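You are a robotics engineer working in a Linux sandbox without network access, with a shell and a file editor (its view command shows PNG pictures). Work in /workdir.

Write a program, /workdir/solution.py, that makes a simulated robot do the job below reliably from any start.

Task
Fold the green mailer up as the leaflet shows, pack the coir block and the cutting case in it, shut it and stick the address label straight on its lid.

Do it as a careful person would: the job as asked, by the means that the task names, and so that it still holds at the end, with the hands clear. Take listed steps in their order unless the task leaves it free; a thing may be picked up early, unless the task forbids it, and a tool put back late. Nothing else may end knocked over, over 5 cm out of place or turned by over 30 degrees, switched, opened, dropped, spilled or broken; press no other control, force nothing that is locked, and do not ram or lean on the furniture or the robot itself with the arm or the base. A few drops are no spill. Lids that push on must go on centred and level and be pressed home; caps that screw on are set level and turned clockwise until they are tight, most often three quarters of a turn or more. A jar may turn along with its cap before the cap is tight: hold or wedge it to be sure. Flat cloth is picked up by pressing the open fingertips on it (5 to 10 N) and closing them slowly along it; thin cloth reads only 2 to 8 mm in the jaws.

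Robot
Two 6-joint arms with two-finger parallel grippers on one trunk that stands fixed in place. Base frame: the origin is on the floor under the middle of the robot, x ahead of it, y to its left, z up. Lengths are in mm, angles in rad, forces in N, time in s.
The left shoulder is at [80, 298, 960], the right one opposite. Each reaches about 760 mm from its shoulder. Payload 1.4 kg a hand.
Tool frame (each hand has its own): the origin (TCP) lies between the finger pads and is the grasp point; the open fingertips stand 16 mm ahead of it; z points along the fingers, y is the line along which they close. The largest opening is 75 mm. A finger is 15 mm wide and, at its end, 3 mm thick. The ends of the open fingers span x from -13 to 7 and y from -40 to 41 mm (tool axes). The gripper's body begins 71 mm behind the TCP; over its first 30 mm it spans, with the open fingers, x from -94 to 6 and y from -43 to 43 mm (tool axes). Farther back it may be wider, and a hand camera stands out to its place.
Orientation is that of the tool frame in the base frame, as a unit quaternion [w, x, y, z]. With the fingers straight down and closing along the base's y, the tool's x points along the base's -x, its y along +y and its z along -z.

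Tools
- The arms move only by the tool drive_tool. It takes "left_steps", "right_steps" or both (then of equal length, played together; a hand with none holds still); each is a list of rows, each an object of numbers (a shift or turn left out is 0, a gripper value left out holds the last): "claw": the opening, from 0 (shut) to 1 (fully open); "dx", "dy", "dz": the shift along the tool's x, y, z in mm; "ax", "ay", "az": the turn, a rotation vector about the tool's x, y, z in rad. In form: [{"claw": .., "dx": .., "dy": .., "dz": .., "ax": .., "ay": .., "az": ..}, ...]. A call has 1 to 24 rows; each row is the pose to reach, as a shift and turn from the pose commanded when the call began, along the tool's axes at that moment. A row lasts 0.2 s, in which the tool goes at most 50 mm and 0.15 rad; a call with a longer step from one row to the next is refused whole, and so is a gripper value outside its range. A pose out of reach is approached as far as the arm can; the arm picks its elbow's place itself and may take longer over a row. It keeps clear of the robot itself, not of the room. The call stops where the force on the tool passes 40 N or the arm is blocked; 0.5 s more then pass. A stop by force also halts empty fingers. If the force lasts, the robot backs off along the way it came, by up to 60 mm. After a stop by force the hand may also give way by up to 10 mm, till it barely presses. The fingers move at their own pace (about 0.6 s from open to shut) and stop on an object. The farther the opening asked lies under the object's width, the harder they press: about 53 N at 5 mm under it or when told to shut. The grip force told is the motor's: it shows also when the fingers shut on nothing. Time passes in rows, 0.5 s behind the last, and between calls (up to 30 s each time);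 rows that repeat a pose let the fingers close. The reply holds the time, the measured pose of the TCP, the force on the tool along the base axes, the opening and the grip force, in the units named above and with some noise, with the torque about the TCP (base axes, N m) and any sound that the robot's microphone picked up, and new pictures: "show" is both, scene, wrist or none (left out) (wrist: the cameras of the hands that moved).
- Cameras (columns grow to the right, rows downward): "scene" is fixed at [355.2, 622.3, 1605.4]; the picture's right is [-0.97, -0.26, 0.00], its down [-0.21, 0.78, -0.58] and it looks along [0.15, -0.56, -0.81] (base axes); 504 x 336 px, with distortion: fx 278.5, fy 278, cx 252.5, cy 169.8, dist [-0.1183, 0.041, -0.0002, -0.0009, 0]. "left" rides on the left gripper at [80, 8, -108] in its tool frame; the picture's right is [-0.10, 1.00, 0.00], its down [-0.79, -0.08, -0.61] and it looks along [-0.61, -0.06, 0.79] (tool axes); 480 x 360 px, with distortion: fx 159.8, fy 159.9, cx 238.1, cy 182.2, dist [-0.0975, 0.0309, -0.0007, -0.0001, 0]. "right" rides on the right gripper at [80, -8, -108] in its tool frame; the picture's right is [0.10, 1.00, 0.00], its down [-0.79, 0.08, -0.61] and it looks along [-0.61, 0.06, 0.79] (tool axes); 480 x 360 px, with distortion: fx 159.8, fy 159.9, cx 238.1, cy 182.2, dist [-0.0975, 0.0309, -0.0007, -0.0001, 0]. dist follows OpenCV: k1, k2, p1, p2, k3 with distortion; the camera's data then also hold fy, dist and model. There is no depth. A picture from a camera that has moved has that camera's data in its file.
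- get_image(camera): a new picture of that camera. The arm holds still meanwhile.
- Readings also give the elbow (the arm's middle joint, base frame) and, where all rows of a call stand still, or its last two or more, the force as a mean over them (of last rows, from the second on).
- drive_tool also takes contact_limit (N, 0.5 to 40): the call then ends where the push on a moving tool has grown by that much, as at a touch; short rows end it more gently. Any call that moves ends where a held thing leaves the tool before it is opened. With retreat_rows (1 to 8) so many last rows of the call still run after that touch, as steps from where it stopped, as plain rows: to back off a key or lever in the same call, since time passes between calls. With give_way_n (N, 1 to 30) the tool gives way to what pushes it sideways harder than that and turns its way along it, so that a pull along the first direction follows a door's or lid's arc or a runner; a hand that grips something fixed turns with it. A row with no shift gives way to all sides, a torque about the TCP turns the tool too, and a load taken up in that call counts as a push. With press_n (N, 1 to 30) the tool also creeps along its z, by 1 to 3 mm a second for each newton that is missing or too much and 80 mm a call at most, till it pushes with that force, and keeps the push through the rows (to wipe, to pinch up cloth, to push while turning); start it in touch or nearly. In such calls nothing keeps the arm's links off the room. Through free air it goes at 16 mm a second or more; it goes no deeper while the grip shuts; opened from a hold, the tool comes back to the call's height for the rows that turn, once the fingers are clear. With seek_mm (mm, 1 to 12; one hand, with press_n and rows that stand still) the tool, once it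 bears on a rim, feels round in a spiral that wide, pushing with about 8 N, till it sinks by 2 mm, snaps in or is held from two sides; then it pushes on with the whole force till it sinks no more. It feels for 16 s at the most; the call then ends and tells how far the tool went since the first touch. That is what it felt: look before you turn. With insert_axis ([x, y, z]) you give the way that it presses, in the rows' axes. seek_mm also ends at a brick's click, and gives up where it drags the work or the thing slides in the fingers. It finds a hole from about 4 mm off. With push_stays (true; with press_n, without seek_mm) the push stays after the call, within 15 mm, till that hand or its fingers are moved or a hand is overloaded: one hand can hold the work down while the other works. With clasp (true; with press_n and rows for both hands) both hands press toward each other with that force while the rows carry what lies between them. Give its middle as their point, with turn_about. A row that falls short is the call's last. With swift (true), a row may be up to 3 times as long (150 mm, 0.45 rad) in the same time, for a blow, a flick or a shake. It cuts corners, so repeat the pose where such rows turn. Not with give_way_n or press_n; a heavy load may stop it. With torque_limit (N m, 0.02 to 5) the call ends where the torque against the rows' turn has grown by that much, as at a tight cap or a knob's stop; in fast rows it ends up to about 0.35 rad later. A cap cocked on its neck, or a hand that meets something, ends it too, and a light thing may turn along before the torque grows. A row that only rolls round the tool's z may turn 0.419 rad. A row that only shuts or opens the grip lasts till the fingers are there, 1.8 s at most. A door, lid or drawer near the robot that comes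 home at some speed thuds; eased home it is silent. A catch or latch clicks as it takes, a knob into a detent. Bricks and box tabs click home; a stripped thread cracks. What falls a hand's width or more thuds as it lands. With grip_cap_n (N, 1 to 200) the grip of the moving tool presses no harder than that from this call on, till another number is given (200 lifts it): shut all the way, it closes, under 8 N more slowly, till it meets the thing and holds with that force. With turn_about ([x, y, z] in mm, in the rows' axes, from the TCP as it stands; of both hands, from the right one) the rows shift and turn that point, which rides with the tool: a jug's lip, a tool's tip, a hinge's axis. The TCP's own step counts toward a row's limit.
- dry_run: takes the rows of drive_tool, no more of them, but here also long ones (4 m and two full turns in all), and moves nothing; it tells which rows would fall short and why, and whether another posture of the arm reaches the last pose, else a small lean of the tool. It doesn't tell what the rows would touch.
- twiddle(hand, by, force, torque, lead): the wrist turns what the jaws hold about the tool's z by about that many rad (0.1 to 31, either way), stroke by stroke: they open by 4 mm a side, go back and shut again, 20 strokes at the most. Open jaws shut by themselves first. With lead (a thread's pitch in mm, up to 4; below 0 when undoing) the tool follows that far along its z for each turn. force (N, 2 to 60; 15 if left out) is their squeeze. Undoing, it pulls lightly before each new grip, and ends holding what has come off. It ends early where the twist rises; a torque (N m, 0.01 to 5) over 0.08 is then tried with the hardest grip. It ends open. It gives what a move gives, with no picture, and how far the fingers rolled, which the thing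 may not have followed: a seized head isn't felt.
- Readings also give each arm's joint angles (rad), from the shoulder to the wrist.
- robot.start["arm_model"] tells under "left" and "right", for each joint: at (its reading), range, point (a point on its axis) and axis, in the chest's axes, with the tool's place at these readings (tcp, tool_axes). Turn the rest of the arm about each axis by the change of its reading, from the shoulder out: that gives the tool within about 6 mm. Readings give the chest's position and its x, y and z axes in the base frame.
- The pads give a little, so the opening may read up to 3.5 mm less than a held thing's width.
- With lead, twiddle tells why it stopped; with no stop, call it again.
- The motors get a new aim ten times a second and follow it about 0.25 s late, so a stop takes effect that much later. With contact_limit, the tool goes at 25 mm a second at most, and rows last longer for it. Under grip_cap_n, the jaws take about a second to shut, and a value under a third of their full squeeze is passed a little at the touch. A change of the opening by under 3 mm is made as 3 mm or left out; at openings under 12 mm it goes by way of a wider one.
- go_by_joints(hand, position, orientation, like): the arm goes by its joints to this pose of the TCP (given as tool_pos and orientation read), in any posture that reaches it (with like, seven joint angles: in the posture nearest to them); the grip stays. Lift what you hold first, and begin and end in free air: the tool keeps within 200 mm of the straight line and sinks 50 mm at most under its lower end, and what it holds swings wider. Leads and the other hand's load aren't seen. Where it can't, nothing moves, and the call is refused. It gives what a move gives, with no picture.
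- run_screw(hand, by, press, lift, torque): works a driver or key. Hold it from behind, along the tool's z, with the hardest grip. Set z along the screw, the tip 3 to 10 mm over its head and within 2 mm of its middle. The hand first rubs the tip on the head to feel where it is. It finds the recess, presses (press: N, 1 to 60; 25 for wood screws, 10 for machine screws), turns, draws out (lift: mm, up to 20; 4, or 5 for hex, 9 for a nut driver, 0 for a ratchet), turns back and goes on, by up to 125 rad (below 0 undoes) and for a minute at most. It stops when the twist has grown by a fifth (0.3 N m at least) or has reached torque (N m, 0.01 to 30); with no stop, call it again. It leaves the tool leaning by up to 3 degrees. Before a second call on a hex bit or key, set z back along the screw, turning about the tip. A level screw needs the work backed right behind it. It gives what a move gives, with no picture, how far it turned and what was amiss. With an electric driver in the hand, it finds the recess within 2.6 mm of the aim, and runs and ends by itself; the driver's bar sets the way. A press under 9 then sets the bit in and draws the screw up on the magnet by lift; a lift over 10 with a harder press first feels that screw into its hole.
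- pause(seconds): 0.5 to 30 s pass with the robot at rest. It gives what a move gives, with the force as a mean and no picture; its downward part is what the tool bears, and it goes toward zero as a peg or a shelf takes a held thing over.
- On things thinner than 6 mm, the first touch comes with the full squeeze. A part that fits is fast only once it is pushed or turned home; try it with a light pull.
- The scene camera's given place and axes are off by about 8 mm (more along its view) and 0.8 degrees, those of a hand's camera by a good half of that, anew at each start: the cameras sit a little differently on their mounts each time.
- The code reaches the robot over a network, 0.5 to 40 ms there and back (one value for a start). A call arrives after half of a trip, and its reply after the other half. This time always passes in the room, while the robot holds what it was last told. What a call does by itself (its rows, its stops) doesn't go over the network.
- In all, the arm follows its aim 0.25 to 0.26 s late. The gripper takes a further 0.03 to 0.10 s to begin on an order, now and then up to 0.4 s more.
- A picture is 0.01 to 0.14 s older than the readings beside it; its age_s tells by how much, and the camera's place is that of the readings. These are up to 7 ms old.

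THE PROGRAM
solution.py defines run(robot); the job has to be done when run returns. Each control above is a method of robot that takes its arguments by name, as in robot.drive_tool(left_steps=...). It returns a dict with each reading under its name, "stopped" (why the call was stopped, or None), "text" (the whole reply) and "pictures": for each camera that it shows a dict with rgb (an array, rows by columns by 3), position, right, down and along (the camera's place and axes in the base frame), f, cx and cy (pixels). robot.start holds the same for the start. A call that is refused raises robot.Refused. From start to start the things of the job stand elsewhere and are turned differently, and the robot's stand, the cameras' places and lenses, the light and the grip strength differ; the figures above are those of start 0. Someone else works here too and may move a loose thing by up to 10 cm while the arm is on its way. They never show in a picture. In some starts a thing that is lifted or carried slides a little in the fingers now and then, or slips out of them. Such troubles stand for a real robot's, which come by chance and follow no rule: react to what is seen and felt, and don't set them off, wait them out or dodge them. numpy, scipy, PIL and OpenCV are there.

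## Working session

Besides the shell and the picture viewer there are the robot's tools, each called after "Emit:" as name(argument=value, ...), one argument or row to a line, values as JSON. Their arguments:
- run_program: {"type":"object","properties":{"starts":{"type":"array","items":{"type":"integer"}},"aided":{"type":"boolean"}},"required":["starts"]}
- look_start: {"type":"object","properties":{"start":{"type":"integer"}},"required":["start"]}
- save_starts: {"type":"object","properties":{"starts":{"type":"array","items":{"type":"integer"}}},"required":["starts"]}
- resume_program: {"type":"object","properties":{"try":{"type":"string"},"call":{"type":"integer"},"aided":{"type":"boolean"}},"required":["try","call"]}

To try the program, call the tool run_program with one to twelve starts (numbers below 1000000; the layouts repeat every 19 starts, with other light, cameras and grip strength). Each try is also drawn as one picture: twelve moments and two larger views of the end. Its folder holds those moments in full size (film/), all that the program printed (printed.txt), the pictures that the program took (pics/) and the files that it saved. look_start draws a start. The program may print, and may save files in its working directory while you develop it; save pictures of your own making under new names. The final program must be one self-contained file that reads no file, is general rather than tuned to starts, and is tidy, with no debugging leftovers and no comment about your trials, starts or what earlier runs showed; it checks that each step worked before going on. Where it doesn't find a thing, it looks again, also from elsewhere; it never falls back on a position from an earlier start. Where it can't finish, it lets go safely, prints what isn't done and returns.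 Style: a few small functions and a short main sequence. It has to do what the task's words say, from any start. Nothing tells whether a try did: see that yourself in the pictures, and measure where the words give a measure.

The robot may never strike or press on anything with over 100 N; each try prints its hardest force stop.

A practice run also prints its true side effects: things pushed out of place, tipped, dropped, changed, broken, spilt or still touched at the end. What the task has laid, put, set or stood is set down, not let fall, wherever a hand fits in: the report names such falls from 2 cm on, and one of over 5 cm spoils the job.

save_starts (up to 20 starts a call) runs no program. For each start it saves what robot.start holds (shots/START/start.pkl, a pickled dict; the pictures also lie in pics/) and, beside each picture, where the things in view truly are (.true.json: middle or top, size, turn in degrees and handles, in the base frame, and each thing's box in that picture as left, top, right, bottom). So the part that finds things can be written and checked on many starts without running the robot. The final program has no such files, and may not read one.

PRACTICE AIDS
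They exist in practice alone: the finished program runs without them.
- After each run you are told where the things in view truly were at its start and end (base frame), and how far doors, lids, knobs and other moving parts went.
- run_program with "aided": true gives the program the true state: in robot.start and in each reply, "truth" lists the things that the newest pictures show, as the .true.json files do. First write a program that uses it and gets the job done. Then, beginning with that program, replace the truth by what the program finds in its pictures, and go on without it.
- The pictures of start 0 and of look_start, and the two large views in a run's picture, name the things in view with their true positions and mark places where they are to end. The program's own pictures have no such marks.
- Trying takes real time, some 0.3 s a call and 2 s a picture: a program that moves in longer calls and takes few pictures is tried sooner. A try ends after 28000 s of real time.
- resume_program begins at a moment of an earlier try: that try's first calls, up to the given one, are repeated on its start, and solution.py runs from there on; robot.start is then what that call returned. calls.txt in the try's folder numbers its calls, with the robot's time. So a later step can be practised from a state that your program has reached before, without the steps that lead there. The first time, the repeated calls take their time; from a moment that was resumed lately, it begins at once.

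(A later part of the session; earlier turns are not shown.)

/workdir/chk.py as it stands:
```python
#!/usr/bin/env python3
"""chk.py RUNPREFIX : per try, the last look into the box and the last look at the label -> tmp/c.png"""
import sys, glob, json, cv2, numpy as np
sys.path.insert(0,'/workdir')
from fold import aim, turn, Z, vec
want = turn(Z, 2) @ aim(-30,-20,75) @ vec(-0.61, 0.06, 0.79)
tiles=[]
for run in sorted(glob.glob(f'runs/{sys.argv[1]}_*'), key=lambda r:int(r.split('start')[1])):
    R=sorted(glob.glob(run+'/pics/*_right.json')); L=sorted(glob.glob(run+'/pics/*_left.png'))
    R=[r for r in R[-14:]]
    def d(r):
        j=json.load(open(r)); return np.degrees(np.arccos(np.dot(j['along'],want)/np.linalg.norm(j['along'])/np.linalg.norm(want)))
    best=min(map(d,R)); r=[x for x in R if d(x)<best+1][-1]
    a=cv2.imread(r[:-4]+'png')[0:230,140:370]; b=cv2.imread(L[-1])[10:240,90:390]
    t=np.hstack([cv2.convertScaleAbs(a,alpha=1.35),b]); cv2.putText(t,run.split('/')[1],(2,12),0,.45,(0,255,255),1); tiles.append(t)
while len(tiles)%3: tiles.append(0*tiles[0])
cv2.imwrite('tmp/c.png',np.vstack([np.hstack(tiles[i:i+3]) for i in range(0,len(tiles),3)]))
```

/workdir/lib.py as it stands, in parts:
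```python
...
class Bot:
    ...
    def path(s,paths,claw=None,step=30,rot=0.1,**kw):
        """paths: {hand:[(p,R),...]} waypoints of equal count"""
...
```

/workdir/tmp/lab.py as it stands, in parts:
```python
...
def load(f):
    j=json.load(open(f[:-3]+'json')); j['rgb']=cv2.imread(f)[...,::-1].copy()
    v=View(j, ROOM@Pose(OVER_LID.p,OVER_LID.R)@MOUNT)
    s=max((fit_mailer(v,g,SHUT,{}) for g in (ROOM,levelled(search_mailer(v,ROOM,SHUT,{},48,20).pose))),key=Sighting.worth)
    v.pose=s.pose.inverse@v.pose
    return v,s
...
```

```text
truly, at the start (base frame, mm): green mailer middle [451.0, -16.0, 736.0], turned -31.0 degrees; coir block middle [349.0, 460.0, 743.0], turned 127.0 degrees; green mailer inside top [453.0, -12.0, 738.0], turned -31.0 degrees; cutting case middle [414.0, 337.0, 743.0], turned 20.0 degrees; address label middle [329.0, -313.0, 810.0], turned -102.0 degrees; green mailer left front ear middle [311.0, -25.0, 736.0], turned to -0.0 degrees (shut 90.0, open 0.0); green mailer front wall middle [409.0, -85.0, 736.0], turned to 0.0 degrees (shut 90.0, open 0.0); green mailer left outer wall middle [344.0, 49.0, 736.0], turned to -0.0 degrees (shut 90.0, open 0.0); green mailer left wall top middle [315.0, 66.0, 736.0], turned to -0.0 degrees (shut 90.0, open 0.0); green mailer left back ear middle [394.0, 112.0, 736.0], turned to 0.0 degrees (shut 90.0, open 0.0); green mailer left lid wing middle [443.0, 176.0, 736.0], turned to 0.0 degrees (shut 90.0, open 0.0); green mailer left inner wall middle [288.0, 82.0, 736.0], turned to -0.0 degrees (shut 90.0, open 0.0); green mailer right front ear middle [508.0, -143.0, 736.0], turned to -0.0 degrees (shut 90.0, open 0.0); label feeder middle [376.0, -323.0, 772.0], turned -102.0 degrees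; green mailer back wall middle [493.0, 54.0, 736.0], turned to -0.0 degrees (shut 90.0, open 0.0); green mailer right outer wall middle [558.0, -81.0, 736.0], turned to -0.0 degrees (shut 90.0, open 0.0)
truly, at the end (base frame, mm): green mailer inside top [487.0, -43.0, 738.0], turned -90.0 degrees; address label middle [484.0, -46.0, 795.0], turned -90.0 degrees; label feeder middle [376.0, -323.0, 772.0], turned -102.0 degrees; green mailer right wall top middle [482.0, -135.0, 796.0], turned to 87.6 degrees (shut 90.0, open 0.0); green mailer right outer wall middle [482.0, -139.0, 766.0], turned to 89.5 degrees (shut 90.0, open 0.0); green mailer right inner wall middle [482.0, -132.0, 767.0], turned to 91.7 degrees (shut 90.0, open 0.0); green mailer right lid wing middle [483.0, -127.0, 772.0], turned to 89.4 degrees (shut 90.0, open 0.0); green mailer left wall top middle [483.0, 50.0, 796.0], turned to 86.0 degrees (shut 90.0, open 0.0); green mailer left front ear middle [454.0, 50.0, 765.0], turned to 89.4 degrees (shut 90.0, open 0.0); green mailer left outer wall middle [483.0, 53.0, 766.0], turned to 89.5 degrees (shut 90.0, open 0.0); green mailer front wall middle [431.0, -42.0, 766.0], turned to 89.3 degrees (shut 90.0, open 0.0); green mailer tuck flap middle [434.0, -42.0, 765.0], turned to 88.1 degrees (shut 90.0, open 0.0); green mailer lid middle [483.0, -43.0, 793.0], turned to 91.5 degrees (shut 90.0, open 0.0); green mailer left inner wall middle [483.0, 46.0, 767.0], turned to 93.3 degrees (shut 90.0, open 0.0)
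truly, parts that move: green mailer left front ear turns from 90 (shut) to 0 (open) degrees: -0 at the start, -30.3 to 155.4 on the way, 89.4 at the end; green mailer front wall turns from 90 (shut) to 0 (open) degrees: 0 at the start, 0 to 149.3 on the way, 89.3 at the end; green mailer left outer wall turns from 90 (shut) to 0 (open) degrees: -0 at the start, -4.8 to 90.4 on the way, 89.5 at the end; green mailer left wall top turns from 90 (shut) to 0 (open) degrees: -0 at the start, -3.9 to 99.1 on the way, 86 at the end; green mailer left back ear turns from 90 (shut) to 0 (open) degrees: 0 at the start, -1.3 to 156.3 on the way, 89.5 at the end; green mailer left lid wing turns from 90 (shut) to 0 (open) degrees: 0 at the start, 0 to 172 on the way, 103.3 at the end; green mailer left inner wall turns from 90 (shut) to 0 (open) degrees: -0 at the start, -3.7 to 110.3 on the way, 93.3 at the end; green mailer right front ear turns from 90 (shut) to 0 (open) degrees: -0 at the start, -30.3 to 152.2 on the way, 89.4 at the end

start 120: the program ran to its end; ended at 952 s after 440 calls; force stops 0; side effects: none; picture: runs/116_start120/film.png
truly, at the start (base frame, mm): green mailer middle [459.0, 78.0, 736.0], turned -75.0 degrees; coir block middle [420.0, 384.0, 743.0], turned 107.0 degrees; green mailer inside top [463.0, 79.0, 738.0], turned -75.0 degrees; cutting case middle [588.0, 373.0, 743.0], turned -63.0 degrees; address label middle [423.0, -266.0, 810.0], turned -103.0 degrees; green mailer right front ear middle [412.0, -54.0, 736.0], turned to -0.0 degrees (shut 90.0, open 0.0); green mailer left front ear middle [352.0, 168.0, 736.0], turned to -0.0 degrees (shut 90.0, open 0.0); green mailer left inner wall middle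 [409.0, 261.0, 736.0], turned to -0.0 degrees (shut 90.0, open 0.0); green mailer left wall top middle [417.0, 231.0, 736.0], turned to -0.0 degrees (shut 90.0, open 0.0); green mailer front wall middle [381.0, 57.0, 736.0], turned to 0.0 degrees (shut 90.0, open 0.0); green mailer left outer wall middle [426.0, 199.0, 736.0], turned to -0.0 degrees (shut 90.0, open 0.0); green mailer right outer wall middle [492.0, -43.0, 736.0], turned to -0.0 degrees (shut 90.0, open 0.0); green mailer left back ear middle [505.0, 210.0, 736.0], turned to 0.0 degrees (shut 90.0, open 0.0); green mailer right wall top middle [501.0, -75.0, 736.0], turned to -0.0 degrees (shut 90.0, open 0.0); green mailer right inner wall middle [509.0, -106.0, 736.0], turned to -0.0 degrees (shut 90.0, open 0.0); label feeder middle [470.0, -277.0, 772.0], turned -103.0 degrees
truly, at the end (base frame, mm): green mailer inside top [503.0, -69.0, 738.0], turned -95.0 degrees; address label middle [502.0, -70.0, 795.0], turned -94.0 degrees; label feeder middle [473.0, -275.0, 772.0], turned -105.0 degrees; green mailer right wall top middle [490.0, -161.0, 796.0], turned to 89.3 degrees (shut 90.0, open 0.0); green mailer right outer wall middle [490.0, -164.0, 766.0], turned to 89.5 degrees (shut 90.0, open 0.0); green mailer right inner wall middle [491.0, -157.0, 767.0], turned to 90.0 degrees (shut 90.0, open 0.0); green mailer right lid wing middle [492.0, -152.0, 772.0], turned to 92.8 degrees (shut 90.0, open 0.0); green mailer front wall middle [447.0, -64.0, 766.0], turned to 89.3 degrees (shut 90.0, open 0.0); green mailer tuck flap middle [450.0, -64.0, 765.0], turned to 88.1 degrees (shut 90.0, open 0.0); green mailer lid middle [499.0, -69.0, 793.0], turned to 91.5 degrees (shut 90.0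, open 0.0)
truly, parts that move: green mailer right front ear turns from 90 (shut) to 0 (open) degrees: -0 at the start, -32 to 152.7 on the way, 89.4 at the end; green mailer left front ear turns from 90 (shut) to 0 (open) degrees: -0 at the start, -32 to 154.7 on the way, 89.4 at the end; green mailer left inner wall turns from 90 (shut) to 0 (open) degrees: -0 at the start, -4.1 to 111 on the way, 92.8 at the end; green mailer left wall top turns from 90 (shut) to 0 (open) degrees: -0 at the start, -4.2 to 99.4 on the way, 86.5 at the end; green mailer front wall turns from 90 (shut) to 0 (open) degrees: 0 at the start, 0 to 149.7 on the way, 89.3 at the end; green mailer left outer wall turns from 90 (shut) to 0 (open) degrees: -0 at the start, -4.8 to 90.4 on the way, 89.5 at the end; green mailer right outer wall turns from 90 (shut) to 0 (open) degrees: -0 at the start, -1.1 to 90.4 on the way, 89.5 at the end; green mailer left back ear turns from 90 (shut) to 0 (open) degrees: 0 at the start, -1.3 to 156.4 on the way, 89.5 at the end
stick_label: the label was not seen over the lid

start 111: the program ran to its end; ended at 1012 s after 474 calls; force stops 0; side effects: none; picture: runs/116_start111/film.png
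truly, at the start (base frame, mm): green mailer middle [471.0, 53.0, 736.0], turned -121.0 degrees; coir block middle [455.0, 328.0, 743.0], turned 13.0 degrees; green mailer inside top [474.0, 51.0, 738.0], turned -121.0 degrees; cutting case middle [596.0, 289.0, 743.0], turned -45.0 degrees; address label middle [543.0, -332.0, 810.0], turned -60.0 degrees; green mailer right inner wall middle [371.0, -109.0, 736.0], turned to -0.0 degrees (shut 90.0, open 0.0); green mailer right wall top middle [388.0, -82.0, 736.0], turned to -0.0 degrees (shut 90.0, open 0.0); green mailer right front ear middle [343.0, -4.0, 736.0], turned to -0.0 degrees (shut 90.0, open 0.0); green mailer right outer wall middle [405.0, -54.0, 736.0], turned to -0.0 degrees (shut 90.0, open 0.0); green mailer right back ear middle [479.0, -86.0, 736.0], turned to 0.0 degrees (shut 90.0, open 0.0); green mailer front wall middle [402.0, 95.0, 736.0], turned to 0.0 degrees (shut 90.0, open 0.0); green mailer right lid wing middle [553.0, -121.0, 736.0], turned to 0.0 degrees (shut 90.0, open 0.0); green mailer back wall middle [540.0, 11.0, 736.0], turned to -0.0 degrees (shut 90.0, open 0.0); green mailer lid middle [608.0, -31.0, 736.0], turned to -0.0 degrees (shut 90.0, open 0.0); green mailer left front ear middle [463.0, 193.0, 736.0], turned to -0.0 degrees (shut 90.0, open 0.0); green mailer left outer wall middle [536.0, 160.0, 736.0], turned to -0.0 degrees (shut 90.0, open 0.0)
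truly, at the end (base frame, mm): green mailer inside top [499.0, -64.0, 738.0], turned -91.0 degrees; address label middle [497.0, -66.0, 795.0], turned -91.0 degrees; green mailer right wall top middle [493.0, -156.0, 796.0], turned to 87.6 degrees (shut 90.0, open 0.0); label feeder middle [585.0, -308.0, 772.0], turned -60.0 degrees; green mailer right front ear middle [464.0, -156.0, 765.0], turned to 89.4 degrees (shut 90.0, open 0.0); green mailer right outer wall middle [493.0, -160.0, 766.0], turned to 89.5 degrees (shut 90.0, open 0.0); green mailer right inner wall middle [494.0, -153.0, 767.0], turned to 91.7 degrees (shut 90.0, open 0.0); green mailer right lid wing middle [495.0, -148.0, 772.0], turned to 90.7 degrees (shut 90.0, open 0.0); green mailer front wall middle [443.0, -63.0, 766.0], turned to 89.3 degrees (shut 90.0, open 0.0); green mailer tuck flap middle [446.0, -63.0, 765.0], turned to 88.1 degrees (shut 90.0, open 0.0); green mailer lid middle [496.0, -64.0, 793.0], turned to 91.5 degrees (shut 90.0, open 0.0); green mailer left wall top middle [497.0, 29.0, 796.0], turned to 88.3 degrees (shut 90.0, open 0.0)
truly, parts that move: green mailer right inner wall turns from 90 (shut) to 0 (open) degrees: -0 at the start, -0 to 111.3 on the way, 91.7 at the end; green mailer right wall top turns from 90 (shut) to 0 (open) degrees: -0 at the start, -0.1 to 98.7 on the way, 87.6 at the end; green mailer right front ear turns from 90 (shut) to 0 (open) degrees: -0 at the start, -30.1 to 153.8 on the way, 89.4 at the end; green mailer right outer wall turns from 90 (shut) to 0 (open) degrees: -0 at the start, -0 to 90.5 on the way, 89.5 at the end; green mailer right back ear turns from 90 (shut) to 0 (open) degrees: 0 at the start, -6.1 to 162.3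 on the way, 89.5 at the end; green mailer front wall turns from 90 (shut) to 0 (open) degrees: 0 at the start, 0 to 149.2 on the way, 89.3 at the end; green mailer right lid wing turns from 90 (shut) to 0 (open) degrees: 0 at the start, -2.2 to 153.9 on the way, 90.7 at the end; green mailer back wall turns from 90 (shut) to 0 (open) degrees: -0 at the start, -0 to 91.3 on the way, 91.2 at the end
fold_right_side: the flap has slid in the left hand
```

```bash
cd /workdir; sed -i 's/R=\[r for r in R\[-14:\]\]/R=[r for r in R[-14:]]/' chk.py && python3 - <<'E'
import sys, glob, json, cv2, numpy as np
sys.path.insert(0,'/workdir')
tiles=[]
for run in sorted(glob.glob('runs/116_*')):
    R=sorted(glob.glob(run+'/pics/*_right.json')); L=sorted(glob.glob(run+'/pics/*_left.png'))
    ref=json.load(open('runs/115_start101/pics/375_right.json'))
    def d(r):
        j=json.load(open(r)); return np.linalg.norm(np.subtract(j['along'],ref['along']))*100+np.linalg.norm(np.subtract(j['position'],ref['position']))/3
    R=R[-14:]; best=min(map(d,R)); r=[x for x in R if d(x)<best+2][-1]
    a=cv2.imread(r[:-4]+'png')[0:200,170:350]; b=cv2.imread(L[-1])[10:240,220:460]
    t=np.hstack([cv2.convertScaleAbs(a,alpha=1.35),cv2.resize(b,(208,200))]); cv2.putText(t,run.split('/')[1],(2,12),0,.45,(0,0,255),1); tiles.append(t)
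cv2.imwrite('tmp/c.png',np.vstack([np.hstack(tiles[i:i+4]) for i in range(0,len(tiles),4)]))
E
grep go_by_joints runs/116_start102/calls.txt runs/116_start108/calls.txt; cmp solution.py final_v2.py && cmp solution.py runs/116_start111/solution.py && echo same
```

```text
runs/116_start102/calls.txt:229 492.0 s go_by_joints
runs/116_start102/calls.txt:271 572.6 s go_by_joints
runs/116_start102/calls.txt:276 587.9 s go_by_joints
runs/116_start108/calls.txt:215 472.4 s go_by_joints
runs/116_start108/calls.txt:256 550.6 s go_by_joints
same
```

View /workdir/tmp/c.png

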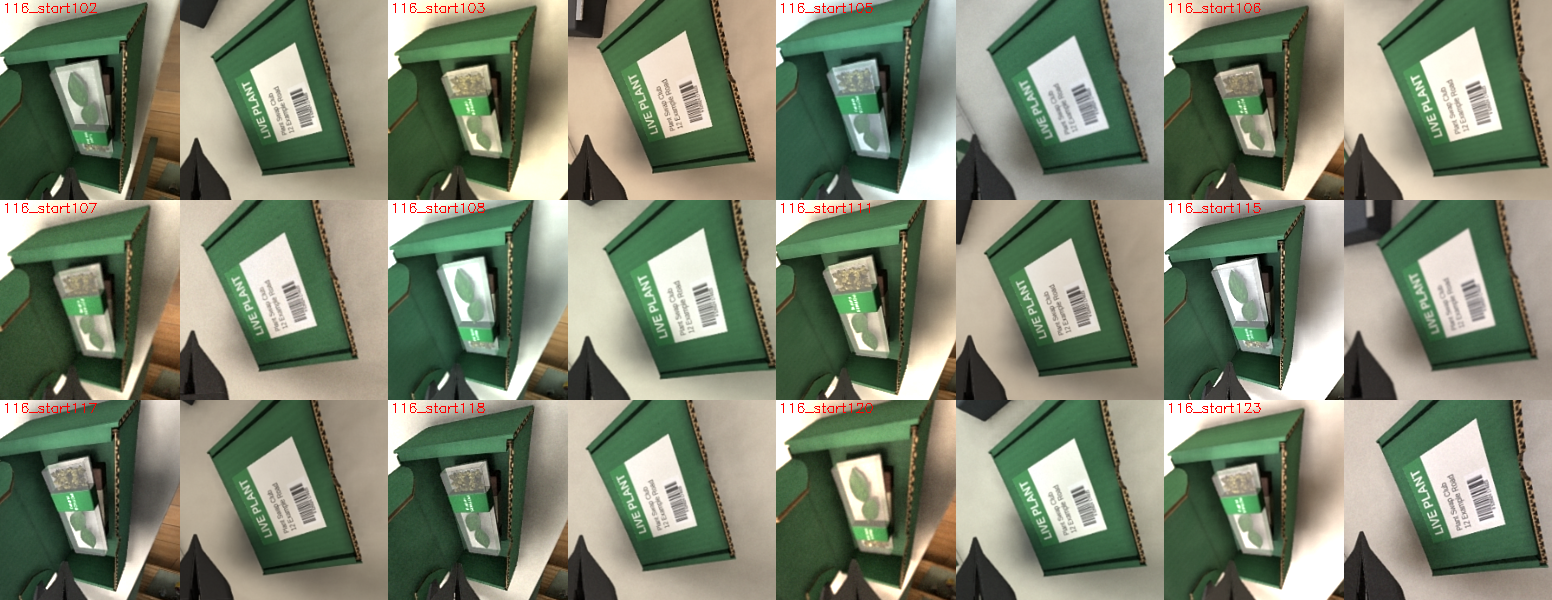

